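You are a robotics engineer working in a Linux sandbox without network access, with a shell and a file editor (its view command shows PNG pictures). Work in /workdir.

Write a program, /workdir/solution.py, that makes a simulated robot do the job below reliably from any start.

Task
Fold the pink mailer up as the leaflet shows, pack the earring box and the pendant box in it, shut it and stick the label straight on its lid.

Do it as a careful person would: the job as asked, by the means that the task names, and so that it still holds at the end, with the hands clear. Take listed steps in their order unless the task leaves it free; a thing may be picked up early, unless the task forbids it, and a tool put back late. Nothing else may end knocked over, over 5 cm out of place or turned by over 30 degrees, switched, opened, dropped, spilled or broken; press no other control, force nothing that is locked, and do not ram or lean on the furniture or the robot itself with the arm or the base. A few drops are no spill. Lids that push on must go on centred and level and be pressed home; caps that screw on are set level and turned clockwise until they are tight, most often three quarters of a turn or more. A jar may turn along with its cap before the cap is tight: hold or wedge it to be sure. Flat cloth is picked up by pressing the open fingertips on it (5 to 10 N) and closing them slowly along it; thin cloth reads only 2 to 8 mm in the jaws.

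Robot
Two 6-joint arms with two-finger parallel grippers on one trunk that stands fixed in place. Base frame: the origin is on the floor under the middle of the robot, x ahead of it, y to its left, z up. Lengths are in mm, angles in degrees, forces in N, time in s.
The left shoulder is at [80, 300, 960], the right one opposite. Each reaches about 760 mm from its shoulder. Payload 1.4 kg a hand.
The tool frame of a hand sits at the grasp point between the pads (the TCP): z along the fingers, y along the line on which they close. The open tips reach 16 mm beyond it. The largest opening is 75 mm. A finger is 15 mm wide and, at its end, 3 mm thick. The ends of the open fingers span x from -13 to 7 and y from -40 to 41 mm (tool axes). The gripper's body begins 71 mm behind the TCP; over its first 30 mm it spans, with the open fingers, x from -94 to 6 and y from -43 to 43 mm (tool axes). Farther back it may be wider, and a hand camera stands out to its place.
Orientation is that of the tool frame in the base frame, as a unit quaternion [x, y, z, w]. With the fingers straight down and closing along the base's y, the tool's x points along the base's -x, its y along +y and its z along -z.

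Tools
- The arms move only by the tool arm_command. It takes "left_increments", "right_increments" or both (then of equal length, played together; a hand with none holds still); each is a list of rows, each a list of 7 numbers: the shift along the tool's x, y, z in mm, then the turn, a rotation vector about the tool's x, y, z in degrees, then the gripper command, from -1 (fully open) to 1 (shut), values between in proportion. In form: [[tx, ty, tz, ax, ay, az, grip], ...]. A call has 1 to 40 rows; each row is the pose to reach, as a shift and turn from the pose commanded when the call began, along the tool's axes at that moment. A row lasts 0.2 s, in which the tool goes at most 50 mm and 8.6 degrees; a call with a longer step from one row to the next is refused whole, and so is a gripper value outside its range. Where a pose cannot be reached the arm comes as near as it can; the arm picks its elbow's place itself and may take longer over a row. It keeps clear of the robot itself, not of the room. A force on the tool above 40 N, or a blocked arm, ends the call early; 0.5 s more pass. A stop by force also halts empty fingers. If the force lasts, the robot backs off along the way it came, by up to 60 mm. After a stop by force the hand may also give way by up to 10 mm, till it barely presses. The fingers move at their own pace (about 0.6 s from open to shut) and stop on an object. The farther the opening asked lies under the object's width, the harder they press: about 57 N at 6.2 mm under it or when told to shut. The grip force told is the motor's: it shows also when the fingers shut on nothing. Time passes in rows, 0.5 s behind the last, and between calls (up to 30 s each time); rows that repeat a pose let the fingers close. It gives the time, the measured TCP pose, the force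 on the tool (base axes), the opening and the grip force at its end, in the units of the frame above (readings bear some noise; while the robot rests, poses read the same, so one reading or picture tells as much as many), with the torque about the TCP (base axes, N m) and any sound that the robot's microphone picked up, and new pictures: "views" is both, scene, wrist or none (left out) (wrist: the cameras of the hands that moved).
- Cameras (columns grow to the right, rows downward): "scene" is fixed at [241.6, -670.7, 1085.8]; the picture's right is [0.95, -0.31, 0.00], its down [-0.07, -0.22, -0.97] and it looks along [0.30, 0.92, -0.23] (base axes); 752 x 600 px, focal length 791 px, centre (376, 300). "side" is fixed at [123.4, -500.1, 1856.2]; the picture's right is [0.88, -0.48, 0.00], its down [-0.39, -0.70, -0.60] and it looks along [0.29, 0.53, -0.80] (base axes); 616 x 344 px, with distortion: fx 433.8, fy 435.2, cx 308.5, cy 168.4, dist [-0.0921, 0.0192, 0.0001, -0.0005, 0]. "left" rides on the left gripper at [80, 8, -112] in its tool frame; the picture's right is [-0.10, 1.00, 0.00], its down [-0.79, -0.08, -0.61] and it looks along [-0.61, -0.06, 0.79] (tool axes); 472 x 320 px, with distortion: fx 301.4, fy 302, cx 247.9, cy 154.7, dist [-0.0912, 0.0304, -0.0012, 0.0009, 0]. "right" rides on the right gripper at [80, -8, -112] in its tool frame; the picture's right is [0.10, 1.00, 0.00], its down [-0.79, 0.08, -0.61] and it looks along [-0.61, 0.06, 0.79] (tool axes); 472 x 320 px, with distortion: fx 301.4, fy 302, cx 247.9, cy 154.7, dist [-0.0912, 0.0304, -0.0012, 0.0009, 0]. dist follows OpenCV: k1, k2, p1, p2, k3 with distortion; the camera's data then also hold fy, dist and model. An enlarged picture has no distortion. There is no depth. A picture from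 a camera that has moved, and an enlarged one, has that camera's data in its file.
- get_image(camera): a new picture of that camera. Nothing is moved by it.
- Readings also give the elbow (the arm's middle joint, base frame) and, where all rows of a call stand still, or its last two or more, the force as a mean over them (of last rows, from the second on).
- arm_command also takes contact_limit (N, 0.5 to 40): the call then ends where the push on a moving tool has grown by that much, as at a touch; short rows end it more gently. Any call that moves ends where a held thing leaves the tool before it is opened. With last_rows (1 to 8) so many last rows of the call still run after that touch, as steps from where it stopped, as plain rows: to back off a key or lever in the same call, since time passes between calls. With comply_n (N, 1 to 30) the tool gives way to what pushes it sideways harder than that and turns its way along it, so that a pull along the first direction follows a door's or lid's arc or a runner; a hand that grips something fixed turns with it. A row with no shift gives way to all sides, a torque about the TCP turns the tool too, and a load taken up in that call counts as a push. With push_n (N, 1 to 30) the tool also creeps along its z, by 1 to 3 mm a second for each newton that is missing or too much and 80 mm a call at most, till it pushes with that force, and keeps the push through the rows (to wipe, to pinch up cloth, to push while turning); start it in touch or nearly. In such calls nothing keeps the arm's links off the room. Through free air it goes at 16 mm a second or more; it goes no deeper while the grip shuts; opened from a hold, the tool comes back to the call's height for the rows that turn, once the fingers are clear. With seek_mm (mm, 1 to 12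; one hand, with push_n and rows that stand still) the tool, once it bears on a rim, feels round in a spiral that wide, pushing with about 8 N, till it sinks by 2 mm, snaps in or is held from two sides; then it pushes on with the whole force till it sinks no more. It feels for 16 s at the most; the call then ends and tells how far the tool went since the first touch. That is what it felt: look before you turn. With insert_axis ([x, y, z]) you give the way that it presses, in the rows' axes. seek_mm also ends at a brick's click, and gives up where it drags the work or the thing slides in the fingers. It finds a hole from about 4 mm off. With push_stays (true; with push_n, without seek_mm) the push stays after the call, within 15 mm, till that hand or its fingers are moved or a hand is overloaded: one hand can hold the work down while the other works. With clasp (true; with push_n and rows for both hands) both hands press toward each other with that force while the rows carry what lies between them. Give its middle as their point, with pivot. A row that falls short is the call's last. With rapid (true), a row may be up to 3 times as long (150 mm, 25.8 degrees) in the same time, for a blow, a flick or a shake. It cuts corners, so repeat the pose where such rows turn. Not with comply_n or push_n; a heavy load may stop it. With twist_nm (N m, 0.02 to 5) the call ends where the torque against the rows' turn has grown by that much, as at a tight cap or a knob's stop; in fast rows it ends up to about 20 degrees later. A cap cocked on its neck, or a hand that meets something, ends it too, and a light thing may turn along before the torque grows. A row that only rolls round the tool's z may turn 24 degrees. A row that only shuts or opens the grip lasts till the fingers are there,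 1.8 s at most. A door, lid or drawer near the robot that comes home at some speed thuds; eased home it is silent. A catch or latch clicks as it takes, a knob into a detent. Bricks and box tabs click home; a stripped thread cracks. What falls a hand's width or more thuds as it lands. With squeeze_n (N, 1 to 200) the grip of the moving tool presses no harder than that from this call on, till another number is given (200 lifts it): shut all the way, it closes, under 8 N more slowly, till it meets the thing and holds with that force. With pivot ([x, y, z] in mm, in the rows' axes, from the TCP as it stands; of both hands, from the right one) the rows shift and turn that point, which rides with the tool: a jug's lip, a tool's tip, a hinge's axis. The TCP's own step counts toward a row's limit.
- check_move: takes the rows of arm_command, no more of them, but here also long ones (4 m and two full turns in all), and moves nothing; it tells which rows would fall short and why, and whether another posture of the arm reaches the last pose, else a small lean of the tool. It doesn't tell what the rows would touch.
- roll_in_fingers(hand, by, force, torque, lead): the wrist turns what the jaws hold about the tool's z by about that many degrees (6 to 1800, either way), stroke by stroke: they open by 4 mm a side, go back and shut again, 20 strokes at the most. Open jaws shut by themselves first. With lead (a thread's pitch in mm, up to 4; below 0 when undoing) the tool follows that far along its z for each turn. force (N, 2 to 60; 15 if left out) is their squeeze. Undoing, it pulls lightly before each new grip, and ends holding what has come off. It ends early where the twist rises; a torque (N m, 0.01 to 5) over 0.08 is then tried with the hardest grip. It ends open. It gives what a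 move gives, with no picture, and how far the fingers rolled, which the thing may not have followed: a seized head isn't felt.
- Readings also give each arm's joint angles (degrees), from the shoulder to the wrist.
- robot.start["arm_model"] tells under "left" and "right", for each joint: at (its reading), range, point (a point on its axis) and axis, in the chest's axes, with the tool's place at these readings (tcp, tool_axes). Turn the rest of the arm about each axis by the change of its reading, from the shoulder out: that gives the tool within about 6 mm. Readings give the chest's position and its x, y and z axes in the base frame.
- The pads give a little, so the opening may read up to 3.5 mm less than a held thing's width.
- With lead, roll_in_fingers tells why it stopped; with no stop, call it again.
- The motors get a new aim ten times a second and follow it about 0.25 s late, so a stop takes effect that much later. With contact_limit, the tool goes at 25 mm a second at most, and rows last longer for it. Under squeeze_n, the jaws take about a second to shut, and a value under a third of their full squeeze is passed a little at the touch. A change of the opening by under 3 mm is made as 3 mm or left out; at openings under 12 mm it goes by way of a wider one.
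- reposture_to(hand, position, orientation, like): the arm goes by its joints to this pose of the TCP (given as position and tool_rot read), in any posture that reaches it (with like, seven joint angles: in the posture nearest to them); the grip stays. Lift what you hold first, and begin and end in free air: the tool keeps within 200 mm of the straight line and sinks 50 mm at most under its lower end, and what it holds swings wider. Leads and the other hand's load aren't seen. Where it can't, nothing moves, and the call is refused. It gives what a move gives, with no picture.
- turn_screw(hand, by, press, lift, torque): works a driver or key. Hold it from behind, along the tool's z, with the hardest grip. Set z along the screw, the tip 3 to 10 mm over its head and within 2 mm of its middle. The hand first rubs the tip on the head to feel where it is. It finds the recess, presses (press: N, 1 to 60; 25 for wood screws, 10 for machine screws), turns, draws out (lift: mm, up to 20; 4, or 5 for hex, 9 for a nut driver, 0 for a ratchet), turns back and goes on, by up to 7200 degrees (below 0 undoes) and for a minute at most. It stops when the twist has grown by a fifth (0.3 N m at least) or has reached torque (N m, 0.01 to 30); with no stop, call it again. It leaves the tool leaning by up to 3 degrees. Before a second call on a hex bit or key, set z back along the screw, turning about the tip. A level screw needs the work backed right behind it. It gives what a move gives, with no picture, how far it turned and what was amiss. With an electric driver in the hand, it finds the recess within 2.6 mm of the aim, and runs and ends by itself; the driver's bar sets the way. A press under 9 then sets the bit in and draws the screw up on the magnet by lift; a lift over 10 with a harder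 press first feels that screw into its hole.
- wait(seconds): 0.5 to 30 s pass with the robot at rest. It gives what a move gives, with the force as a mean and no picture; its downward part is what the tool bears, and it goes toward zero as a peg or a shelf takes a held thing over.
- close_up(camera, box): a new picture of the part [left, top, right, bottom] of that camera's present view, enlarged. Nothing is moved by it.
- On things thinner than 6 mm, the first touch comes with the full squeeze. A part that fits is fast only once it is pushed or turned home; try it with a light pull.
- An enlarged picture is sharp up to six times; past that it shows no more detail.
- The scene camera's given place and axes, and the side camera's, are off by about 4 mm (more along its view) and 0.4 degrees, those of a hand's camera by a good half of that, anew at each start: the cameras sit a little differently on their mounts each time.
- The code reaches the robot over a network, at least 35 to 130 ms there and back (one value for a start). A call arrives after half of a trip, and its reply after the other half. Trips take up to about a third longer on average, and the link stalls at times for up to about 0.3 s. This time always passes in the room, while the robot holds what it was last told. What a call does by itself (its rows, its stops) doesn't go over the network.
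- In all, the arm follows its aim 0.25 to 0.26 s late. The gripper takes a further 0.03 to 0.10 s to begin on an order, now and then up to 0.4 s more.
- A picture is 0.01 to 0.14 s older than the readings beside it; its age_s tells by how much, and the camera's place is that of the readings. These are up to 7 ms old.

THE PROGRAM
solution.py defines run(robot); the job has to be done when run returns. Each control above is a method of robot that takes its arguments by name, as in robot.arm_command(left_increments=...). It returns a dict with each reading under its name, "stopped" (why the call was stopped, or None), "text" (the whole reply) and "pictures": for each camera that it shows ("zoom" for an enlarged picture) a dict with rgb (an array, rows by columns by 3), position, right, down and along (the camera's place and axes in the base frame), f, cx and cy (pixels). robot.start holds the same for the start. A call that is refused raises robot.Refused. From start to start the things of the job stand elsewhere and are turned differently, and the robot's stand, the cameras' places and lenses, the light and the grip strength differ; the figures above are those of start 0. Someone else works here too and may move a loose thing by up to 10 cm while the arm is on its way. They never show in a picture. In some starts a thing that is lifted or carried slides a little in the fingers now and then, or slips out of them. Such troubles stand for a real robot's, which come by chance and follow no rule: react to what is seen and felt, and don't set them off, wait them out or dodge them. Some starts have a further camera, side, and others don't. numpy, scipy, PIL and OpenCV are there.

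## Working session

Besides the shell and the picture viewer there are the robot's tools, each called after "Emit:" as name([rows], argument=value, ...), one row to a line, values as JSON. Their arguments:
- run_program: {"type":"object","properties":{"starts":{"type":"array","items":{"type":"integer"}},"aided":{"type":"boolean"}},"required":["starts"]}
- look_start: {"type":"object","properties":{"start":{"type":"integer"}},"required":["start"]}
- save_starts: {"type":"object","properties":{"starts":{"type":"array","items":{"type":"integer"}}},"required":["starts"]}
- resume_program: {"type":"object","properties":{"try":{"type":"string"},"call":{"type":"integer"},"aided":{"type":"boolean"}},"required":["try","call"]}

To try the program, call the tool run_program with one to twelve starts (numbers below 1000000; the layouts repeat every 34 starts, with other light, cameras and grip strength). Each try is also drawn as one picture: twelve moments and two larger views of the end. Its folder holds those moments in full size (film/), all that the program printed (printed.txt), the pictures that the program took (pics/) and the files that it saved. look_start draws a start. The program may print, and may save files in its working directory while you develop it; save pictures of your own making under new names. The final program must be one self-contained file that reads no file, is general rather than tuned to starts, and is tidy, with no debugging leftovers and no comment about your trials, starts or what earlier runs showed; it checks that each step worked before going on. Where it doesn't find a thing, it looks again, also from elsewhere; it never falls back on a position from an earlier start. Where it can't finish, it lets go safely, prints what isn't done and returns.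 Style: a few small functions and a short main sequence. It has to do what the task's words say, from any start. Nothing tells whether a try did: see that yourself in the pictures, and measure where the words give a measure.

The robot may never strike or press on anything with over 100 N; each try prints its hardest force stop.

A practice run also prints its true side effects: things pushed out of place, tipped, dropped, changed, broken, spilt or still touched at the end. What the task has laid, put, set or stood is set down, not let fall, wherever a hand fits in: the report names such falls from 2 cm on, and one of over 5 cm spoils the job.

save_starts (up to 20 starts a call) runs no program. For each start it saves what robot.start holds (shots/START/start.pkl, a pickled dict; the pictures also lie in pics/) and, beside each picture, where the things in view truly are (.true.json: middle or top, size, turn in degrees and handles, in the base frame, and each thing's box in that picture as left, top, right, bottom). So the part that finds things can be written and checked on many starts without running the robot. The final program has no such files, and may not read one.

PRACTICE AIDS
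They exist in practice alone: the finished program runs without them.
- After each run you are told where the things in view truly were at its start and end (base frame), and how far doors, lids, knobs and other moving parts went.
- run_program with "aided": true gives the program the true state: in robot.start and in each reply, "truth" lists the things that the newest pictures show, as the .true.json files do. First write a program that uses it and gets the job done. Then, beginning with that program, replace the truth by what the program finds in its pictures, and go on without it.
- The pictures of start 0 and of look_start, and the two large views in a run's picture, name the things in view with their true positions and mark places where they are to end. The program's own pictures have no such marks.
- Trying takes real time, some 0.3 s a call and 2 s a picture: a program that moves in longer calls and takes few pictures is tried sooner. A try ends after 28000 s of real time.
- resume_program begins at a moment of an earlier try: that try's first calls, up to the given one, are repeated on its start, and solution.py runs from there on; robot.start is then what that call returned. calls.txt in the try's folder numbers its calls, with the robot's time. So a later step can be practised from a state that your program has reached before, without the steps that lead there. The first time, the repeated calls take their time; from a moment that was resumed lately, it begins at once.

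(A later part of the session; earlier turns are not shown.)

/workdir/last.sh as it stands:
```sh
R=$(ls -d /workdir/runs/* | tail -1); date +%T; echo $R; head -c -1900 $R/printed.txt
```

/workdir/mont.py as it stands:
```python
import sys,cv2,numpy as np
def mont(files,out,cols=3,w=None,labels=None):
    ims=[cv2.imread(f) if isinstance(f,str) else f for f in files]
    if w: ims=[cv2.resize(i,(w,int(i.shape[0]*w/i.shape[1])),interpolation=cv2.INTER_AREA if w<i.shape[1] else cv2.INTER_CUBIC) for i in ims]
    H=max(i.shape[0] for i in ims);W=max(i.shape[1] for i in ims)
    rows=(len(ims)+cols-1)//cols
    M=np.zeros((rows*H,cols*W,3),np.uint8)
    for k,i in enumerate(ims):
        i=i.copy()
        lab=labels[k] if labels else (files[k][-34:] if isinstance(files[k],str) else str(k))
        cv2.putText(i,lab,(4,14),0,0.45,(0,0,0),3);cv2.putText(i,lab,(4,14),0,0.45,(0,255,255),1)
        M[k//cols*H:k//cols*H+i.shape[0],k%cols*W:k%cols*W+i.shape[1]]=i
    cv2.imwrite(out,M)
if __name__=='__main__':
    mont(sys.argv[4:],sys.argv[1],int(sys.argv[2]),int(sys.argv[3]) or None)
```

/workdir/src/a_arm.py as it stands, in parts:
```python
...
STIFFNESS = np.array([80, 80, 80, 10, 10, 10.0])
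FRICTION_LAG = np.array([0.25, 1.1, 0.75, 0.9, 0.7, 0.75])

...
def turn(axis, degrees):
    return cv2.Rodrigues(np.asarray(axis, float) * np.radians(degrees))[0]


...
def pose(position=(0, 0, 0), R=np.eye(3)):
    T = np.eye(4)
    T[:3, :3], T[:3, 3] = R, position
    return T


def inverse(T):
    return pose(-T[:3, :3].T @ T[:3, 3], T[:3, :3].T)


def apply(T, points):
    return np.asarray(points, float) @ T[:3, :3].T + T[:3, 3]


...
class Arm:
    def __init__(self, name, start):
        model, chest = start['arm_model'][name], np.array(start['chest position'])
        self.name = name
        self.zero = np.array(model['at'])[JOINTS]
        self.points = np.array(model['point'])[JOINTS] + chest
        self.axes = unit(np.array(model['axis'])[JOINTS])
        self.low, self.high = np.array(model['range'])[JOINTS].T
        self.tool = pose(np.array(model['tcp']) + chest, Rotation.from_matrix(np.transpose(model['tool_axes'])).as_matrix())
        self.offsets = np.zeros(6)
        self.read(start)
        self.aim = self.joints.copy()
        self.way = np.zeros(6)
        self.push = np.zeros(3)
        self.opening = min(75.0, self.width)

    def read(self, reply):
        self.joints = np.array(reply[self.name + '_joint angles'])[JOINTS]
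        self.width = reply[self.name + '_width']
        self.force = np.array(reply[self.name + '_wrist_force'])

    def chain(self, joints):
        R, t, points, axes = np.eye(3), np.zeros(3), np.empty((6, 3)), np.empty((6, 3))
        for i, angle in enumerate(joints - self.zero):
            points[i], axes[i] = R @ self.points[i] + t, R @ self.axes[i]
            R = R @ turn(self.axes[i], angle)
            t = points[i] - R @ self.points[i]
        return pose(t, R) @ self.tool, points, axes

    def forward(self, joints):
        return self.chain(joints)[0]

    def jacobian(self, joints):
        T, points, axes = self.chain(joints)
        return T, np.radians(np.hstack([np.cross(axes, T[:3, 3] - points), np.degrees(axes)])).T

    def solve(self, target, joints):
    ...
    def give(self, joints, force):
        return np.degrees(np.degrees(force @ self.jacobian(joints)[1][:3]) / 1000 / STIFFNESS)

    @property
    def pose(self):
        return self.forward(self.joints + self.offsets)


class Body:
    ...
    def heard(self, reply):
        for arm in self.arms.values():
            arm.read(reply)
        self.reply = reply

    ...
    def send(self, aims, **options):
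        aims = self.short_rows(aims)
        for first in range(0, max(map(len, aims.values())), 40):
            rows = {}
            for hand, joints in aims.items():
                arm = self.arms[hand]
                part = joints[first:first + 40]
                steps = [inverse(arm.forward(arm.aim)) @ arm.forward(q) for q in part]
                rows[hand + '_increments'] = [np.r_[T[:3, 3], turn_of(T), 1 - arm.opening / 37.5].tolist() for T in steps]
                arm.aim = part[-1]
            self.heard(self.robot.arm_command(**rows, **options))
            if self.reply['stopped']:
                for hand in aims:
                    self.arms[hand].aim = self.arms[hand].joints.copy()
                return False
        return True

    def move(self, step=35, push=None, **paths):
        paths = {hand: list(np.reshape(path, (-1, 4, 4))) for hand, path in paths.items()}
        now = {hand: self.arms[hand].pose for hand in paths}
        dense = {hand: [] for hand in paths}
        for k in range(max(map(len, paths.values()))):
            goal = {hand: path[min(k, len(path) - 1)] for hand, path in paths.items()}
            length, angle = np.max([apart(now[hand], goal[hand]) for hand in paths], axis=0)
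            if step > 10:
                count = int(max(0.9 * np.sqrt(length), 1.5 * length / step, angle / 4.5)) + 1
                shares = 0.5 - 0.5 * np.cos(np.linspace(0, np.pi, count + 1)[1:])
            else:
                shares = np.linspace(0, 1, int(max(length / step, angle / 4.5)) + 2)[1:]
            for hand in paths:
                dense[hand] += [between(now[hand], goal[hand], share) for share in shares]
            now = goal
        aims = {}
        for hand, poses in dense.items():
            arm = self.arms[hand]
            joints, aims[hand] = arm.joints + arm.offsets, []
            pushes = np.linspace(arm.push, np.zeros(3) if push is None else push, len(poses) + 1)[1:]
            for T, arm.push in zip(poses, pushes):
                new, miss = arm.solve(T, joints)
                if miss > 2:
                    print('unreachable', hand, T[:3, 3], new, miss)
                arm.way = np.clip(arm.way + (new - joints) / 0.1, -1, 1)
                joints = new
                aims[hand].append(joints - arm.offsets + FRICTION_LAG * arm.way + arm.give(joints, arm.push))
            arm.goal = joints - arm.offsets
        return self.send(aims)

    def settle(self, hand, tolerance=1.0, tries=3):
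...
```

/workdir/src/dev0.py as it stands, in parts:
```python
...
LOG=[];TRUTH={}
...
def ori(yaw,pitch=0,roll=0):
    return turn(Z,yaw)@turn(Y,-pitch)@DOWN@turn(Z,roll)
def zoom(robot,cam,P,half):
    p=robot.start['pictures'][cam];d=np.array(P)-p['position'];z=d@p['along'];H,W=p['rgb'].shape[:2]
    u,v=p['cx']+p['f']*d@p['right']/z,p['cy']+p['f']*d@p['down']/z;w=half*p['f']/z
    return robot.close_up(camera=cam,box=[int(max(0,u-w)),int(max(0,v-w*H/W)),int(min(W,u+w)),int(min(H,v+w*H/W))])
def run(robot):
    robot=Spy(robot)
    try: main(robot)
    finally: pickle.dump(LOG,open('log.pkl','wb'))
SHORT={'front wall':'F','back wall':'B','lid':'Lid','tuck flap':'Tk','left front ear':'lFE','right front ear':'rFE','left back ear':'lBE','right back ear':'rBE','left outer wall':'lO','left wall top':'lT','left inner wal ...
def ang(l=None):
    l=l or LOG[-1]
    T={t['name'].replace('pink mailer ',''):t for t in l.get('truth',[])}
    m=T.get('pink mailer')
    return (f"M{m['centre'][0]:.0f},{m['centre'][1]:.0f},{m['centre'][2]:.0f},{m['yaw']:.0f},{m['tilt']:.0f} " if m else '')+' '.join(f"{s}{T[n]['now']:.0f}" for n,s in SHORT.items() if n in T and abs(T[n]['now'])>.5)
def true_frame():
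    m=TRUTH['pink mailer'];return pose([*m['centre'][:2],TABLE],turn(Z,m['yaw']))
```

Emit:
run_program(starts=[9], aided=true)

```text
start 9: the program ran to its end; ended at 28 s after 15 calls; force stops 0; side effects: mailer is still touched; picture: runs/011_start9/film.png
truly, at the start (base frame, mm): pink mailer middle [398.0, 17.0, 741.0], turned -76.0 degrees; earring box middle [448.0, 272.0, 749.0], turned 8.0 degrees; pink mailer inside top [402.0, 18.0, 742.0], turned -76.0 degrees; pendant box middle [369.0, 354.0, 749.0], turned 118.0 degrees; label middle [578.0, -217.0, 802.0], turned -81.0 degrees; black clay slug middle [435.0, -420.0, 747.0], turned -90.0 degrees; white clay slug middle [435.0, -485.0, 747.0], turned -90.0 degrees; pink mailer left inner wall middle [355.0, 183.0, 741.0], turned to -0.0 degrees (shut 90.0, open 0.0); pink mailer left front ear middle [297.0, 95.0, 741.0], turned to -0.0 degrees (shut 90.0, open 0.0); pink mailer left wall top middle [363.0, 154.0, 741.0], turned to -0.0 degrees (shut 90.0, open 0.0); pink mailer left outer wall middle [370.0, 124.0, 741.0], turned to -0.0 degrees (shut 90.0, open 0.0); purple clay slug middle [505.0, -425.0, 747.0], turned -90.0 degrees; pink clay slug middle [505.0, -490.0, 747.0], turned -90.0 degrees; pink mailer left back ear middle [449.0, 134.0, 741.0], turned to 0.0 degrees (shut 90.0, open 0.0); pink mailer front wall middle [321.0, -3.0, 741.0], turned to 0.0 degrees (shut 90.0, open 0.0); daisy clay bead middle [435.0, 370.0, 748.0], turned -90.0 degrees
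truly, at the end (base frame, mm): pink mailer middle [398.0, 17.0, 741.0], turned -76.0 degrees; earring box middle [448.0, 272.0, 749.0], turned 8.0 degrees; pink mailer inside top [402.0, 18.0, 742.0], turned -76.0 degrees; pendant box middle [369.0, 354.0, 749.0], turned 118.0 degrees; label middle [578.0, -217.0, 802.0], turned -81.0 degrees; pink mailer left outer wall middle [371.0, 123.0, 741.0], turned to 0.0 degrees (shut 90.0, open 0.0); pink mailer right front ear middle [348.0, -100.0, 741.0], turned to -0.0 degrees (shut 90.0, open 0.0); pink mailer left wall top middle [363.0, 154.0, 741.0], turned to -0.0 degrees (shut 90.0, open 0.0); pink mailer right wall top middle [434.0, -120.0, 741.0], turned to -0.1 degrees (shut 90.0, open 0.0); pink mailer right outer wall middle [426.0, -90.0, 741.0], turned to 0.0 degrees (shut 90.0, open 0.0); pink mailer left front ear middle [297.0, 95.0, 741.0], turned to 0.0 degrees (shut 90.0, open 0.0); pink mailer right inner wall middle [441.0, -150.0, 741.0], turned to -0.0 degrees (shut 90.0, open 0.0); pink mailer left back ear middle [449.0, 134.0, 741.0], turned to 0.0 degrees (shut 90.0, open 0.0); pink mailer left inner wall middle [355.0, 183.0, 741.0], turned to -0.0 degrees (shut 90.0, open 0.0); pink mailer front wall middle [321.0, -3.0, 741.0], turned to 0.0 degrees (shut 90.0, open 0.0); pink mailer back wall middle [476.0, 37.0, 741.0], turned to 0.0 degrees (shut 90.0, open 0.0)
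truly, parts that move: pink mailer left inner wall turns from 90 (shut) to 0 (open) degrees: -0 at the start, -0 to -0 on the way, -0 at the end; pink mailer left front ear turns from 90 (shut) to 0 (open) degrees: -0 at the start, -0 to -0 on the way, 0 at the end; pink mailer left wall top turns from 90 (shut) to 0 (open) degrees: -0 at the start, -0 to -0 on the way, -0 at the end; pink mailer left outer wall turns from 90 (shut) to 0 (open) degrees: -0 at the start, -0 to -0 on the way, 0 at the end; pink mailer left back ear turns from 90 (shut) to 0 (open) degrees: 0 at the start, 0 to 0 on the way, 0 at the end; pink mailer front wall turns from 90 (shut) to 0 (open) degrees: 0 at the start, 0 to 0 on the way, 0 at the end; pink mailer right inner wall turns from 90 (shut) to 0 (open) degrees: -0 at the start, -0 to -0 on the way, -0 at the end; pink mailer back wall turns from 90 (shut) to 0 (open) degrees: -0 at the start, -0 to -0 on the way, 0 at the end
.33] [142.64 -43.67   9.08] [ 1.62  2.79 -2.8 ] M398,17,741,-76,0 
unreachable right [ 398.9  -135.1   774.97] [   8.86   31.68  133.21   -1.65   36.58 -118.42] 4.064695400188892
unreachable right [ 397.56 -134.41  775.67] [   8.67   31.84  133.24   -0.54   36.15 -118.42] 20.758448753710326
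unreachable right [ 396.21 -133.73  776.37] [   8.5    31.97  133.27    0.64   35.79 -118.42] 37.497527765889565
unreachable right [ 394.87 -133.04  777.07] [   8.37   32.06  133.31    1.89   35.51 -118.42] 54.24875040634171
unreachable right [ 393.53 -132.35  777.77] [   8.26   32.09  133.36    3.17   35.3  -118.42] 70.97753081818571
unreachable right [ 392.19 -131.66  778.46] [   8.18   32.08  133.43    4.48   35.17 -118.42] 87.6487729539862
unreachable right [ 390.85 -130.97  779.16] [   8.12   32.01  133.51    5.8    35.11 -118.42] 104.22780662005339
unreachable right [ 389.5  -130.28  779.86] [   8.1    31.89  133.63    7.11   35.13 -118.42] 120.68130873671512
unreachable right [ 388.16 -129.59  780.56] [   8.09   31.72  133.78    8.4    35.22 -118.42] 136.97815453243484
rolled [127.55 -46.17  26.26] [137.64 -91.1    0.01] [ 0.43  2.98 -2.8 ] M398,17,741,-76,0 
unreachable right [ 365.57 -136.18  767.31] [   8.58   32.1   133.31    8.     34.3  -118.42] 13.016830018506868
unreachable right [ 370.79 -133.48  768.23] [   8.84   32.51  132.62    7.95   34.42 -118.42] 23.920548865111996
unreachable right [ 376.01 -130.78  769.15] [   9.08   32.94  131.92    7.9    34.55 -118.42] 34.85358474568474
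unreachable right [ 381.23 -128.08  770.06] [   9.31   33.37  131.21    7.86   34.68 -118.42] 45.81369726266689
unreachable right [ 386.45 -125.38  770.98] [   9.54   33.81  130.49    7.82   34.81 -118.42] 56.798861417736894
unreachable right [ 391.67 -122.68  771.9 ] [   9.75   34.25  129.77    7.78   34.94 -118.42] 67.80725679813517
unreachable right [ 396.89 -119.98  772.81] [   9.96   34.7   129.04    7.75   35.07 -118.42] 78.83725693287242
unreachable right [ 402.11 -117.28  773.73] [  10.16   35.16  128.31    7.71   35.19 -118.42] 89.88741886404367
unreachable right [ 407.34 -114.58  774.65] [  10.36   35.63  127.57    7.68   35.32 -118.42] 100.95647296954054
unreachable right [ 412.56 -111.88  775.56] [  10.54   36.1   126.83    7.65   35.44 -118.42] 112.04331306625653
unreachable right [ 417.78 -109.18  776.48] [  10.72   36.58  126.08    7.61   35.56 -118.42] 123.14698681695798
in [124.6  -37.91  19.35] [133.53 -85.97  -1.12] [  9.61 -12.29  18.3 ] M398,17,741,-76,0
```

```bash
cd /workdir; . last.sh; python3 mont.py v/a.jpg 3 500 $R/pics/*zoom.png
```

```text
04:32:18
/workdir/runs/011_start9
unreachable right [ 452.74 -198.18  806.81] [   2.31   54.94   70.91   79.17   46.88 -118.42] 6.097179609870209
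unreachable right [ 451.25 -198.96  785.93] [   2.31   56.88   72.25   75.85   47.08 -118.42] 3.044329560260714
unreachable right [ 452.   -198.57  775.37] [   2.31   58.17   72.4    74.43   46.98 -118.42] 4.569685178141045
unreachable right [ 452.54 -198.28  767.64] [   2.31   59.15   72.44   73.43   46.91 -118.42] 5.687678453989024
unreachable right [ 452.74 -198.18  764.81] [   2.31   59.51   72.43   73.07   46.88 -118.42] 6.097179609870087
[211.32  23.63   7.22] [219.73 -28.57  10.82] [-0.61 -0.36  2.2 ] M398,17,741,-76,0 
unreachable right [ 452.04 -198.9   761.94] [   2.32   59.68   72.72   72.43   47.07 -118.42] 3.0588417154488803
unreachable right [ 452.39 -198.54  759.38] [   2.31   60.08   72.62   72.22   46.98 -118.42] 4.576978139585917
unreachable right [ 452.74 -198.18  756.81] [   2.31   60.49   72.52   72.     46.88 -118.42] 6.097179609870206
[212.15  23.57  -1.26] [220.06 -28.67   2.9 ] [-1.77 -5.85  3.6 ] M398,17,741,-76,0 
unreachable right [ 450.81 -190.41  756.81] [   3.33   59.87   73.67   70.6    46.46 -118.42] 2.141065745707144
[200.6   24.32   0.19] [209.33 -27.87   3.29] [7.35 4.66 1.3 ] M398,17,741,-76,0 
unreachable right [ 450.81 -190.41  756.81] [   3.33   59.87   73.67   70.6    46.46 -118.42] 2.141065745707159
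[200.35  24.44   0.35] [209.05 -27.75   3.43] [ 3.66 -2.67 -0.3 ] M398,17,741,-76,0 
unreachable right [ 448.88 -188.51  762.9 ] [   3.26   55.27   80.64   64.41   45.5  -118.42] 2.6383843322528766
unreachable right [ 448.56 -188.41  764.78] [   3.21   53.83   82.76   62.44   45.33 -118.42] 3.5100158675404187
unreachable right [ 448.24 -188.32  766.65] [   3.15   52.43   84.83   60.5    45.16 -118.42] 4.377046197786712
unreachable right [ 447.92 -188.22  768.53] [   3.09   51.07   86.85   58.57   44.98 -118.42] 5.239022904366777
unreachable right [ 447.6  -188.12  770.4 ] [   3.03   49.73   88.82   56.65   44.79 -118.42] 6.095464362654926
up [171.77  14.74  18.57] [179.85 -37.49  14.63] [ 1.38  5.12 -2.9 ] M398,17,741,-76,0 
swung [160.66   5.78  15.33] [142.64 -43.67   9.08] [ 1.62  2.79 -2.8 ] M398,17,741,-76,0 
unreachable right [ 398.9  -135.1   774.97] [   8.86   31.68  133.21   -1.65   36.58 -118.42] 4.064695400188892
unreachable right [ 397.56 -134.41  775.67] [   8.67   31.84  133.24   -0.54   36.15 -118.42] 20.758448753710326
unreachable right [ 396.21 -133.73  776.37] [   8.5    31.97  133.27    0.64   35.79 -118.42] 37.497527765889565
unreachable right [ 394.87 -133.04  777.07] [   8.37   32.06  133.31    1.89   35.51 -118.42] 54.24875040634171
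unreachable right [ 393.53 -132.35  777.77] [   8.26   32.09  133.36    3.17   35.3
```

View /workdir/v/a.jpg

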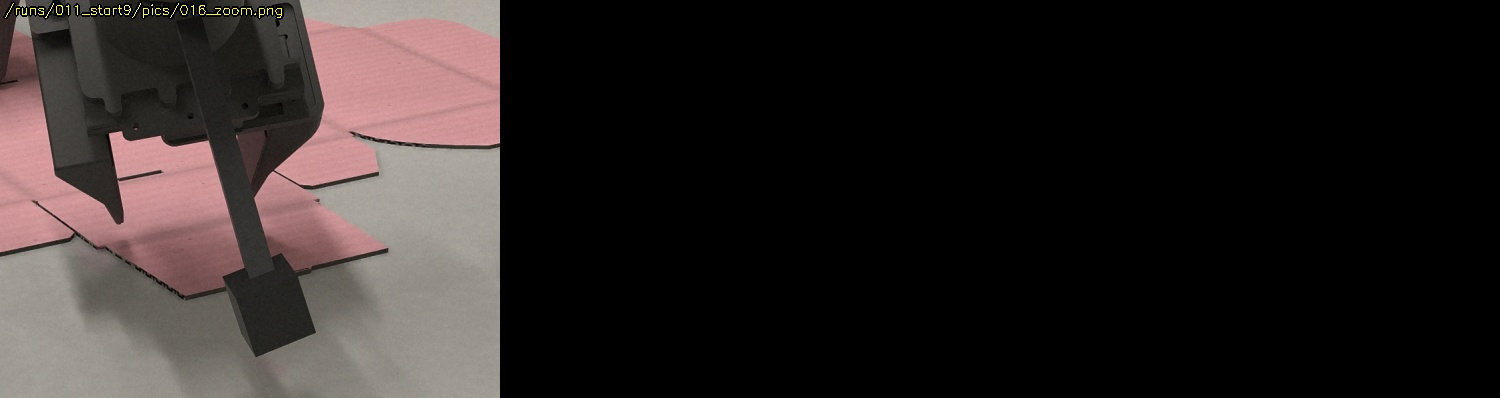

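```bash
cd /workdir; python3 - <<'E'
s=open('src/a_arm.py').read()
s=s.replace('''                if miss > 2:
                    print('unreachable', hand, T[:3, 3], new, miss)
''','''                if miss > 2 and T is poses[-1]:
                    print('unreachable', hand, T[:3, 3], new, miss)
''')
open('src/a_arm.py','w').write(s)
E
cat > e3.py <<'E'
def main(robot):
    b=Body(robot);A=b.arms['right'];L=b.arms['left']
    A.offsets=np.array([0.62,0.19,-0.3,0.36,1.87,-2.42]);L.offsets=np.array([1.22,-1.65,2.79,-3.69,1.26,-0.47])
    M=true_frame();I=inverse(M);Rm=M[:3,:3]
    def at(p,R,tip=(1,0,16)): return M@pose(np.array(p)-R@tip,R)
    L.opening=A.opening=0
    RL=ori(20,35,0)
    b.move(left=at([-65,0,80],RL),right=at([215,0,120],ori(170,30)))
    b.move(left=at([-65,0,10],RL));b.move(left=at([-65,0,2],RL),step=3,push=-Z*14)
    robot.get_image(camera='right');robot.get_image(camera='side')
    def show(*a): print(*a,apply(I@A.pose,tip),A.force@Rm,ang())
    for k in range(3):
        R=ori(170,50,0);tip=(6.5,0,16);V=-20;A.opening=0
        b.move(right=at([210,V,50],R,tip));b.move(right=at([210,V,8],R,tip));b.settle('right')
        for u,w,x,z in [(210,0,0,2),(202,0,6,2),(202,0,8,0),(199,18,8,1)]:
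            b.move(right=at([u,V,w],R,tip),step=3,push=Rm@[-x,0,-z])
        show('up')
        b.move(right=at([201,V,4],R,tip),step=3,push=Rm@[-5,0,0]);show('down')
        b.move(right=at([215,V,4],R,tip),step=3);show('off')
        b.move(right=at([215,V,50],R,tip))
        R=ori(170,64,90);tip=(1,-38.5*np.sign((R@Y)[2]),16);A.opening=75
        b.move(right=at([212,V,50],R,tip));b.move(right=at([212,V,8],R,tip))
        for u,w,x,z in [(212,0,0,2),(202,0,2,2),(190,0,2,1)]:
            b.move(right=at([u,V,w],R,tip),step=3,push=Rm@[-x,0,-z]);show()
        if apply(I@A.pose,tip)[0]<196 and TRUTH['right inner wall']['now']>.8: break
        b.move(right=at([215,V,4],R,tip),step=3);b.move(right=at([212,V,50],R,tip))
    else: return
    b.move(right=at([128,-10,4],R,tip),step=6);show('in')
    def arc(a): return at([80.8+50*np.cos(np.radians(a)),-10,1+50*np.sin(np.radians(a))],ori(170,64-a*.4,90),tip)
    a0=5
    for a in (40,70,100,130):
        b.move(right=[arc(x) for x in np.linspace(a0,a,8)],step=8)
        print('a',a,apply(I@A.pose,tip)-apply(I@arc(a),tip),A.force@Rm,ang())
        if a==100: zoom(robot,'scene',apply(M,[100,0,40]),120)
        b.move(right=[arc(x) for x in np.linspace(a,a0,8)],step=10);print('   back',ang())
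        for t in (10,): b.heard(robot.wait(seconds=t));print('   ',ang())
    zoom(robot,'scene',apply(M,[100,0,40]),120)
E
cat src/a_arm.py src/dev0.py e3.py > solution.py
```

```text
(no output)
```

Emit:
run_program(starts=[9], aided=true)

```text
start 9: the program ran to its end; ended at 107 s after 62 calls; force stops 0; side effects: mailer is still touched; picture: runs/012_start9/film.png
truly, at the start (base frame, mm): pink mailer middle [398.0, 17.0, 741.0], turned -76.0 degrees; earring box middle [448.0, 272.0, 749.0], turned 8.0 degrees; pink mailer inside top [402.0, 18.0, 742.0], turned -76.0 degrees; pendant box middle [369.0, 354.0, 749.0], turned 118.0 degrees; label middle [578.0, -217.0, 802.0], turned -81.0 degrees; black clay slug middle [435.0, -420.0, 747.0], turned -90.0 degrees; white clay slug middle [435.0, -485.0, 747.0], turned -90.0 degrees; pink mailer left inner wall middle [355.0, 183.0, 741.0], turned to -0.0 degrees (shut 90.0, open 0.0); pink mailer left front ear middle [297.0, 95.0, 741.0], turned to -0.0 degrees (shut 90.0, open 0.0); pink mailer left wall top middle [363.0, 154.0, 741.0], turned to -0.0 degrees (shut 90.0, open 0.0); pink mailer left outer wall middle [370.0, 124.0, 741.0], turned to -0.0 degrees (shut 90.0, open 0.0); purple clay slug middle [505.0, -425.0, 747.0], turned -90.0 degrees; pink clay slug middle [505.0, -490.0, 747.0], turned -90.0 degrees; pink mailer left back ear middle [449.0, 134.0, 741.0], turned to 0.0 degrees (shut 90.0, open 0.0); pink mailer front wall middle [321.0, -3.0, 741.0], turned to 0.0 degrees (shut 90.0, open 0.0); daisy clay bead middle [435.0, 370.0, 748.0], turned -90.0 degrees
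truly, at the end (base frame, mm): pink mailer middle [400.0, 16.0, 741.0], turned -76.0 degrees; earring box middle [448.0, 272.0, 749.0], turned 8.0 degrees; pink mailer inside top [403.0, 17.0, 742.0], turned -76.0 degrees; pendant box middle [369.0, 354.0, 749.0], turned 118.0 degrees; label middle [578.0, -217.0, 802.0], turned -81.0 degrees; pink mailer left outer wall middle [372.0, 123.0, 741.0], turned to 0.0 degrees (shut 90.0, open 0.0); pink mailer left wall top middle [365.0, 153.0, 741.0], turned to -0.0 degrees (shut 90.0, open 0.0); pink mailer left front ear middle [299.0, 94.0, 741.0], turned to 0.1 degrees (shut 90.0, open 0.0); pink mailer left back ear middle [451.0, 133.0, 741.0], turned to 0.1 degrees (shut 90.0, open 0.0); pink mailer right inner wall middle [442.0, -150.0, 743.0], turned to 1.1 degrees (shut 90.0, open 0.0); pink mailer left inner wall middle [357.0, 183.0, 741.0], turned to -0.0 degrees (shut 90.0, open 0.0); pink mailer front wall middle [322.0, -4.0, 741.0], turned to 0.0 degrees (shut 90.0, open 0.0); pink mailer right wall top middle [435.0, -121.0, 741.0], turned to 1.1 degrees (shut 90.0, open 0.0); pink mailer back wall middle [477.0, 36.0, 741.0], turned to 0.0 degrees (shut 90.0, open 0.0); pink mailer right outer wall middle [427.0, -90.0, 741.0], turned to 0.2 degrees (shut 90.0, open 0.0); pink mailer right front ear middle [349.0, -101.0, 741.0], turned to -0.0 degrees (shut 90.0, open 0.0)
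truly, parts that move: pink mailer left inner wall turns from 90 (shut) to 0 (open) degrees: -0 at the start, -0 to -0 on the way, -0 at the end; pink mailer left front ear turns from 90 (shut) to 0 (open) degrees: -0 at the start, -0 to 0.1 on the way, 0.1 at the end; pink mailer left wall top turns from 90 (shut) to 0 (open) degrees: -0 at the start, -0 to -0 on the way, -0 at the end; pink mailer left outer wall turns from 90 (shut) to 0 (open) degrees: -0 at the start, -0 to -0 on the way, 0 at the end; pink mailer left back ear turns from 90 (shut) to 0 (open) degrees: 0 at the start, 0 to 0.1 on the way, 0.1 at the end; pink mailer front wall turns from 90 (shut) to 0 (open) degrees: 0 at the start, 0 to 0 on the way, 0 at the end; pink mailer right inner wall turns from 90 (shut) to 0 (open) degrees: -0 at the start, -0 to 9.2 on the way, 1.1 at the end; pink mailer back wall turns from 90 (shut) to 0 (open) degrees: -0 at the start, -0 to -0 on the way, 0 at the end
up [197.65 -25.32  17.1 ] [ 8.71 -1.45 -0.1 ] M398,17,741,-76,0 rT8 rI9
down [202.21 -23.87   1.17] [ 5.21 -0.17  2.3 ] M398,17,741,-76,0 rT1 rI1
off [211.6  -22.24   6.4 ] [-3.27 -3.62  1.1 ] M398,17,741,-76,0 
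[214.02 -18.58   0.91] [-3.76 -4.32  4.4 ] M398,17,741,-76,0 
[208.59 -18.59   1.66] [6.23 1.85 1.8 ] M399,17,741,-76,0 
[200.94 -18.12   2.11] [9.34 2.31 0.5 ] M399,17,741,-76,0 
up [198.67 -23.2   16.59] [ 8.63 -0.92 -0.8 ] M399,17,741,-76,0 rT8 rI9
down [202.11 -22.63   3.14] [ 4.8  -0.99  2.8 ] M399,17,741,-76,0 rT2 rI2
off [211.49 -20.51   6.45] [-2.5  -2.57  1.4 ] M399,17,741,-76,0 rT1 rI1
[213.35 -17.97   1.49] [-1.45 -2.11  4.8 ] M399,17,741,-76,0 rT1 rI1
[209.55 -18.46   1.54] [7.37 2.7  2.2 ] M399,16,741,-76,0 rT1 rI1
[201.62 -18.52   1.98] [8.61 1.87 1.  ] M399,16,741,-76,0 rT1 rI1
up [198.81 -22.99  16.59] [ 8.27 -0.72 -0.4 ] M399,16,741,-76,0 rT8 rI9
down [202.64 -22.04   4.22] [ 4.08 -4.31  2.9 ] M399,16,741,-76,0 rT2 rI3
off [212.13 -20.13   6.04] [-2.2  -3.88  0.8 ] M399,16,741,-76,0 rT1 rI1
[214.15 -17.73   1.26] [-1.45 -3.35  5.1 ] M400,16,741,-76,0 rT1 rI1
[208.97 -18.51   2.15] [8.68 1.34 4.1 ] M400,16,741,-76,0 rT1 rI1
[202.25 -17.79   2.02] [9.34 1.9  1.7 ] M400,16,741,-76,0 rT1 rI1
```

```bash
cd /workdir; python3 - <<'E'
s=open('src/a_arm.py').read()
s=s.replace('''        return np.degrees(np.degrees(force @ self.jacobian(joints)[1][:3]) / 1000 / STIFFNESS)
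''','''        T, points, axes = self.chain(joints)
        return np.degrees(np.cross(axes, apply(T, self.tip) - points) @ force / 1000 / STIFFNESS)
''').replace('''        self.push = np.zeros(3)
''','''        self.push = np.zeros(3)
        self.tip = np.array([1, 0, 16.0])
''')
open('src/a_arm.py','w').write(s)
E
cat > e3.py <<'E'
def main(robot):
    b=Body(robot);A=b.arms['right'];L=b.arms['left']
    A.offsets=np.array([0.62,0.19,-0.3,0.36,1.87,-2.42]);L.offsets=np.array([1.22,-1.65,2.79,-3.69,1.26,-0.47])
    M=true_frame();I=inverse(M);Rm=M[:3,:3]
    def at(p,R,tip=(1,0,16)): return M@pose(np.array(p)-R@tip,R)
    L.opening=A.opening=0
    RL=ori(20,35,0);L.tip=(6.5,0,16)
    b.move(left=at([-65,0,80],RL),right=at([215,0,120],ori(170,30)))
    b.move(left=at([-65,0,10],RL));b.move(left=at([-65,0,2],RL),step=3,push=-Z*14)
    robot.get_image(camera='right');robot.get_image(camera='side')
    def show(*a): print(*a,apply(I@A.pose,tip),apply(I@A.pose,tip2),A.force@Rm,ang())
    for k in range(3):
        A.opening=50;A.tip=tip=(6.5,26.5,16);tip2=(6.5,-26.5,16);V=-25
        R=turn(X,4)@ori(168,50,0)
        b.move(right=at([210,V,50],R,tip));b.move(right=at([210,V,8],R,tip));b.settle('right')
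        for u,w,x,z in [(210,0,0,2),(202,0,6,2),(202,0,8,0),(199,18,8,1)]:
            b.move(right=at([u,V,w],R,tip),step=3,push=Rm@[-x,0,-z])
        show('up')
        b.move(right=at([199,V,18],turn(X,-12)@R,tip),step=2,push=Rm@[-8,0,-1]);show('tilt')
        b.move(right=at([199,V,18],turn(X,-12)@R@turn(Z,-20),tip),step=2,push=Rm@[-8,0,-1]);show('swung')
        R=ori(172,45,-35)
        b.move(right=at([199,V,20],R,tip),step=2,push=Rm@[-8,0,-1]);show('swung')
        p=apply(I@A.pose,tip2);A.tip=tip2
        R=ori(135,55,-40)
        b.move(right=at(p+[-3,-5,3],R,tip2),step=4);show('rolled')
        b.move(right=at([128,15,5],R,tip2),step=6);show('in')
        if TRUTH['right outer wall']['now']>2: break
        b.move(right=at([212,V,50],R,tip))
    else: return
    zoom(robot,'scene',apply(M,[100,0,40]),120)
    tip=tip2
    def arc(a): return at([80.8+50*np.cos(np.radians(a)),15,1+50*np.sin(np.radians(a))],ori(135,55,-40),tip)
    a0=5
    for a in (40,70,100,130):
        b.move(right=[arc(x) for x in np.linspace(a0,a,8)],step=8)
        print('a',a,apply(I@A.pose,tip)-apply(I@arc(a),tip),A.force@Rm,ang())
        if a==100: zoom(robot,'scene',apply(M,[100,0,40]),120)
        b.move(right=[arc(x) for x in np.linspace(a,a0,8)],step=10);print('   back',ang())
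        if a==40:
            b.move(right=at([225,15,8],R,tip2),step=8);A.opening=0;tip=(6.5,0,16);b.move(right=at([225,15,5],R,tip),step=3);print('   free',ang())
        else: b.move(right=at([225,15,5],R,tip),step=8);print('   free',ang())
        for t in (10,): b.heard(robot.wait(seconds=t));print('   ',ang())
    zoom(robot,'scene',apply(M,[100,0,40]),120)
E
cat src/a_arm.py src/dev0.py e3.py > solution.py
```

```text
(no output)
```

Emit:
run_program(starts=[9], aided=true)

```text
start 9: the program ran to its end; ended at 87 s after 49 calls; force stops 0; side effects: mailer is still touched; picture: runs/013_start9/film.png
truly, at the start (base frame, mm): pink mailer middle [398.0, 17.0, 741.0], turned -76.0 degrees; earring box middle [448.0, 272.0, 749.0], turned 8.0 degrees; pink mailer inside top [402.0, 18.0, 742.0], turned -76.0 degrees; pendant box middle [369.0, 354.0, 749.0], turned 118.0 degrees; label middle [578.0, -217.0, 802.0], turned -81.0 degrees; black clay slug middle [435.0, -420.0, 747.0], turned -90.0 degrees; white clay slug middle [435.0, -485.0, 747.0], turned -90.0 degrees; pink mailer left inner wall middle [355.0, 183.0, 741.0], turned to -0.0 degrees (shut 90.0, open 0.0); pink mailer left front ear middle [297.0, 95.0, 741.0], turned to -0.0 degrees (shut 90.0, open 0.0); pink mailer left wall top middle [363.0, 154.0, 741.0], turned to -0.0 degrees (shut 90.0, open 0.0); pink mailer left outer wall middle [370.0, 124.0, 741.0], turned to -0.0 degrees (shut 90.0, open 0.0); purple clay slug middle [505.0, -425.0, 747.0], turned -90.0 degrees; pink clay slug middle [505.0, -490.0, 747.0], turned -90.0 degrees; pink mailer left back ear middle [449.0, 134.0, 741.0], turned to 0.0 degrees (shut 90.0, open 0.0); pink mailer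 front wall middle [321.0, -3.0, 741.0], turned to 0.0 degrees (shut 90.0, open 0.0); daisy clay bead middle [435.0, 370.0, 748.0], turned -90.0 degrees
truly, at the end (base frame, mm): pink mailer middle [414.0, 26.0, 741.0], turned -66.0 degrees; earring box middle [448.0, 272.0, 749.0], turned 8.0 degrees; pink mailer inside top [417.0, 28.0, 742.0], turned -66.0 degrees; pendant box middle [369.0, 354.0, 749.0], turned 118.0 degrees; label middle [578.0, -217.0, 802.0], turned -81.0 degrees; pink mailer left outer wall middle [368.0, 126.0, 741.0], turned to 0.0 degrees (shut 90.0, open 0.0); pink mailer left wall top middle [355.0, 155.0, 741.0], turned to -0.0 degrees (shut 90.0, open 0.0); pink mailer left front ear middle [301.0, 85.0, 741.0], turned to 0.1 degrees (shut 90.0, open 0.0); pink mailer left back ear middle [443.0, 150.0, 741.0], turned to 0.0 degrees (shut 90.0, open 0.0); pink mailer left inner wall middle [343.0, 183.0, 741.0], turned to -0.0 degrees (shut 90.0, open 0.0); pink mailer front wall middle [341.0, -7.0, 741.0], turned to 0.3 degrees (shut 90.0, open 0.0); pink mailer right inner wall middle [484.0, -131.0, 742.0], turned to 0.0 degrees (shut 90.0, open 0.0); pink mailer back wall middle [487.0, 59.0, 741.0], turned to 0.0 degrees (shut 90.0, open 0.0); pink mailer right wall top middle [472.0, -103.0, 741.0], turned to 1.3 degrees (shut 90.0, open 0.0); pink mailer right front ear middle [384.0, -98.0, 741.0], turned to 0.2 degrees (shut 90.0, open 0.0); pink mailer right outer wall middle [459.0, -74.0, 741.0], turned to -0.0 degrees (shut 90.0, open 0.0)
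truly, parts that move: pink mailer left inner wall turns from 90 (shut) to 0 (open) degrees: -0 at the start, -0 to -0 on the way, -0 at the end; pink mailer left front ear turns from 90 (shut) to 0 (open) degrees: -0 at the start, -0 to 0.1 on the way, 0.1 at the end; pink mailer left wall top turns from 90 (shut) to 0 (open) degrees: -0 at the start, -0 to -0 on the way, -0 at the end; pink mailer left outer wall turns from 90 (shut) to 0 (open) degrees: -0 at the start, -0 to -0 on the way, 0 at the end; pink mailer left back ear turns from 90 (shut) to 0 (open) degrees: 0 at the start, 0 to 0 on the way, 0 at the end; pink mailer front wall turns from 90 (shut) to 0 (open) degrees: 0 at the start, 0 to 0.3 on the way, 0.3 at the end; pink mailer right inner wall turns from 90 (shut) to 0 (open) degrees: -0 at the start, -0.6 to 14.1 on the way, 0 at the end; pink mailer back wall turns from 90 (shut) to 0 (open) degrees: -0 at the start, -0 to -0 on the way, 0 at the end
up [197.94 -30.28  16.77] [209.51  21.41  18.78] [ 8.49 -0.67 -0.5 ] M398,17,741,-76,0 rT7 rI9
tilt [194.08 -31.13  25.42] [205.43  19.86  16.44] [ 6.29 -5.79  3.4 ] M398,17,741,-76,0 rT12 rI14
swung [195.31 -30.35  20.32] [195.2   22.4   25.46] [9.63 3.06 0.5 ] M398,17,741,-76,0 rT9 rI11
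unreachable right [ 439.43 -177.08  785.83] [   4.57   36.86  108.68   35.86   45.02 -118.42] 26.58443192184733
swung [167.08 -41.02  24.96] [156.49   8.07  41.9 ] [-0.49  2.59 -1.3 ] M398,17,741,-76,0 rO1 rI-1
rolled [135.94 -48.41  10.84] [149.85  -4.63  37.28] [0.85 0.51 2.5 ] M398,17,741,-76,0 rO1 rI-1
in [107.12  -6.12   0.55] [122.03  33.7   32.19] [ 3.08 -3.76  8.7 ] M399,17,741,-75,0 
up [197.66 -31.75  18.08] [209.12  19.96  19.87] [ 8.95 -0.89 -1.3 ] M399,17,741,-75,0 rT8 rI10
tilt [194.19 -32.15  25.28] [205.68  18.74  15.96] [ 6.94 -5.65  4.2 ] M399,17,741,-75,0 rT12 rI14
swung [195.93 -31.54  18.26] [195.76  21.23  23.16] [10.91  3.26  1.1 ] M399,17,741,-75,0 rT8 rI10
unreachable right [ 439.43 -177.08  785.83] [   4.57   36.86  108.68   35.86   45.02 -118.42] 26.584431921847255
swung [164.53 -46.6   25.12] [154.92   3.07  40.91] [ 2.04  3.2  -1.5 ] M399,17,741,-75,0 
rolled [133.76 -55.21   8.36] [147.7  -11.35  34.64] [1.7 0.2 2.9] M399,17,741,-75,0 
in [110.2   -2.22   0.4 ] [125.46  37.09  32.51] [ 1.46 -2.01  9.2 ] M407,23,741,-70,0 rT1
up [163.65 -38.78  26.27] [173.53  13.28  25.22] [ 0.97  2.23 -1.9 ] M408,23,741,-70,0 rT1
tilt [164.49 -35.55  30.63] [173.92  15.45  19.71] [-1.99 -4.25  2.  ] M408,22,741,-70,0 rT1
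swung [162.63 -38.42  23.47] [161.64  14.41  27.6 ] [ 1.43  4.08 -2.2 ] M408,22,741,-70,0 rT1
unreachable right [ 439.43 -177.08  785.83] [   4.57   36.86  108.68   35.86   45.02 -118.42] 26.584431921847095
swung [161.04 -46.07  25.83] [151.71   3.44  42.26] [ 0.73  2.91 -2.3 ] M408,22,741,-70,0 rT1
rolled [130.01 -53.95  12.48] [144.04 -10.22  38.94] [1.24 1.24 2.7 ] M408,22,741,-70,0 rT1
in [109.58  -3.94   0.81] [124.66  35.64  32.66] [ 0.61 -1.7   7.9 ] M414,26,741,-66,0 rT1
```

```bash
cd /workdir; python3 - <<'E'
s=open('e3.py').read()
a=s.index("        A.opening=50;");b=s.index("        if TRUTH['right outer wall']['now']>2")
s=s[:a]+'''        A.opening=50;A.tip=tip=(6.5,-26.5,16);tip2=(6.5,26.5,16);V=25
        R=turn(X,-4)@ori(184,47,3)
        b.move(right=at([210,V,50],R,tip));b.move(right=at([210,V,8],R,tip));b.settle('right')
        for u,w,x,z in [(210,0,0,2),(202,0,6,2),(202,0,8,0),(199,18,8,1)]:
            b.move(right=at([u,V,w],R,tip),step=3,push=Rm@[-x,0,-z]);show()
        R=turn(X,15)@R
        b.move(right=at([199,V,17],R,tip),step=2,push=Rm@[-8,0,-1]);show('tilt')
        R=turn(Z,-40)@R
        b.move(right=at([199,V,17],R,tip),step=2,push=Rm@[-8,0,-1]);show('swung')
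        p=apply(I@A.pose,tip2);A.tip=tip2
        R=turn(Z,45)@R
        b.move(right=at(p,R,tip2),step=4);show('rolled')
        R=ori(170,60,80)
        b.move(right=at(p,R,tip2),step=4);show('rolled')
        b.move(right=at([128,-15,5],R,tip2),step=6);show('in')
'''+s[b:]
s=s.replace("15,1+50*np.sin(np.radians(a))],ori(135,55,-40),tip)","-15,1+50*np.sin(np.radians(a))],ori(170,60-.4*a,80),tip)").replace("[225,15,","[225,-15,")
open('e3.py','w').write(s)
E
cat > dry.py <<'E'
import pickle,sys,numpy as np
src=open('solution.py').read().replace("pickle.dump(LOG,open('log.pkl','wb'))","pass");G={};exec(compile(src,'solution.py','exec'),G)
import json
class Fake:
    Refused=RuntimeError
    def __init__(s,n):
        s.start=pickle.load(open(f'shots/{n}/start.pkl','rb'));s.start['truth']=sum([json.load(open(f'shots/{n}/pics/000_{c}.true.json'))['things'] for c in('scene','left','right','side')],[])
        s.start['truth']+=[dict(name='pink mailer '+n,now=5) for n in ('right outer wall','right inner wall')]
        s.arms={h:G['Arm'](h,s.start) for h in('left','right')};s.r=dict(s.start)
    def arm_command(s,**kw):
        for h,a in s.arms.items():
            T0=a.forward(a.joints)
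            for r in kw.get(h+'_increments',[]):
                a.joints,m=a.solve(T0@G['pose'](r[:3],G['turn'](r[3:6],1)),a.joints)
            s.r[h+'_joint angles']=list(np.insert(a.joints,2,0))
        return dict(s.r)
    def __getattr__(s,n): return lambda **k:dict(s.r)
G['Arm'].give=lambda *a:0;G['FRICTION_LAG']*=0
G['run'](Fake(sys.argv[1]))
E
cat src/a_arm.py src/dev0.py e3.py > solution.py; python3 dry.py 9 | cut -c1-120 | grep -v "^  "
```

```text
[209.99  24.97   0.01] [211.78 -27.69   5.71] [ 0.8  -0.92 -0.1 ] M398,17,741,-76,0 rO5 rI5
[201.99  24.96   0.01] [203.79 -27.7    5.72] [ 0.8  -0.92 -0.1 ] M398,17,741,-76,0 rO5 rI5
[201.99  24.96   0.01] [203.79 -27.7    5.72] [ 0.8  -0.92 -0.1 ] M398,17,741,-76,0 rO5 rI5
[199.    24.98  18.  ] [200.8  -27.68  23.71] [ 0.8  -0.92 -0.1 ] M398,17,741,-76,0 rO5 rI5
tilt [199.    24.99  17.  ] [200.8  -27.35   8.89] [ 0.8  -0.92 -0.1 ] M398,17,741,-76,0 rO5 rI5
swung [199.    24.99  17.  ] [166.73 -16.27   8.89] [ 0.8  -0.92 -0.1 ] M398,17,741,-76,0 rO5 rI5
rolled [160.37  35.71  17.  ] [166.73 -16.28   8.89] [ 0.8  -0.92 -0.1 ] M398,17,741,-76,0 rO5 rI5
rolled [194.03 -11.75 -36.31] [166.74 -16.28   8.89] [ 0.8  -0.92 -0.1 ] M398,17,741,-76,0 rO5 rI5
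in [155.3  -10.48 -40.2 ] [128.   -15.01   5.  ] [ 0.8  -0.92 -0.1 ] M398,17,741,-76,0 rO5 rI5
a 40 [ 0.   -0.01  0.  ] [ 0.8  -0.92 -0.1 ] M398,17,741,-76,0 rO5 rI5
a 70 [ 0.   -0.04  0.  ] [ 0.8  -0.92 -0.1 ] M398,17,741,-76,0 rO5 rI5
a 100 [-0.   -0.04  0.  ] [ 0.8  -0.92 -0.1 ] M398,17,741,-76,0 rO5 rI5
a 130 [-0.01 -0.04 -0.  ] [ 0.8  -0.92 -0.1 ] M398,17,741,-76,0 rO5 rI5
```

```bash
cd /workdir; python3 - <<'E'
s=open('e3.py').read()
a=s.index("        R=turn(Z,45)@R");b=s.index("        if TRUTH['right outer wall']['now']>2")
s=s[:a]+'''        R=turn(turn(Z,-50)@X,-6)@ori(130,55,0);p=[168,-16,12]
        b.move(right=at(p,R,tip2),step=4);show('off')
        R=turn(Z,45)@R
        b.move(right=at(p,R,tip2),step=4);show('both')
        A.opening=0;b.move(right=at(p,R,tip2),step=4)
        R=ori(170,60,80);A.tip=tip=tip2=(1,0,16)
        b.move(right=at([170,0,8],R,tip2),step=4);show('rolled')
        b.move(right=at([128,-15,5],R,tip2),step=6);show('in')
'''+s[b:]
s=s.replace("60-.4*a","60").replace("range(3)","range(2)")
open('e3.py','w').write(s)
E
cat src/a_arm.py src/dev0.py e3.py > solution.py; python3 dry.py 9 | cut -c1-60 | grep -v "^  " | tail -9
```

```text
swung [199.    24.99  17.  ] [166.73 -16.27   8.89] [ 0.8  -
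off [208.38  17.87   6.46] [168.   -16.01  12.  ] [ 0.8  -0.
both [172.59  36.49   6.46] [167.99 -16.02  12.  ] [ 0.8  -0
rolled [170.   0.   8.] [170.   0.   8.] [ 0.8  -0.92 -0.1 ]
in [128. -15.   5.] [128. -15.   5.] [ 0.8  -0.92 -0.1 ] M39
a 40 [ 0.01 -0.05 -0.  ] [ 0.8  -0.92 -0.1 ] M398,17,741,-76
a 70 [-0.   -0.11  0.02] [ 0.8  -0.92 -0.1 ] M398,17,741,-76
a 100 [-0.01 -0.09  0.  ] [ 0.8  -0.92 -0.1 ] M398,17,741,-7
a 130 [-0.03 -0.14 -0.01] [ 0.8  -0.92 -0.1 ] M398,17,741,-7
```

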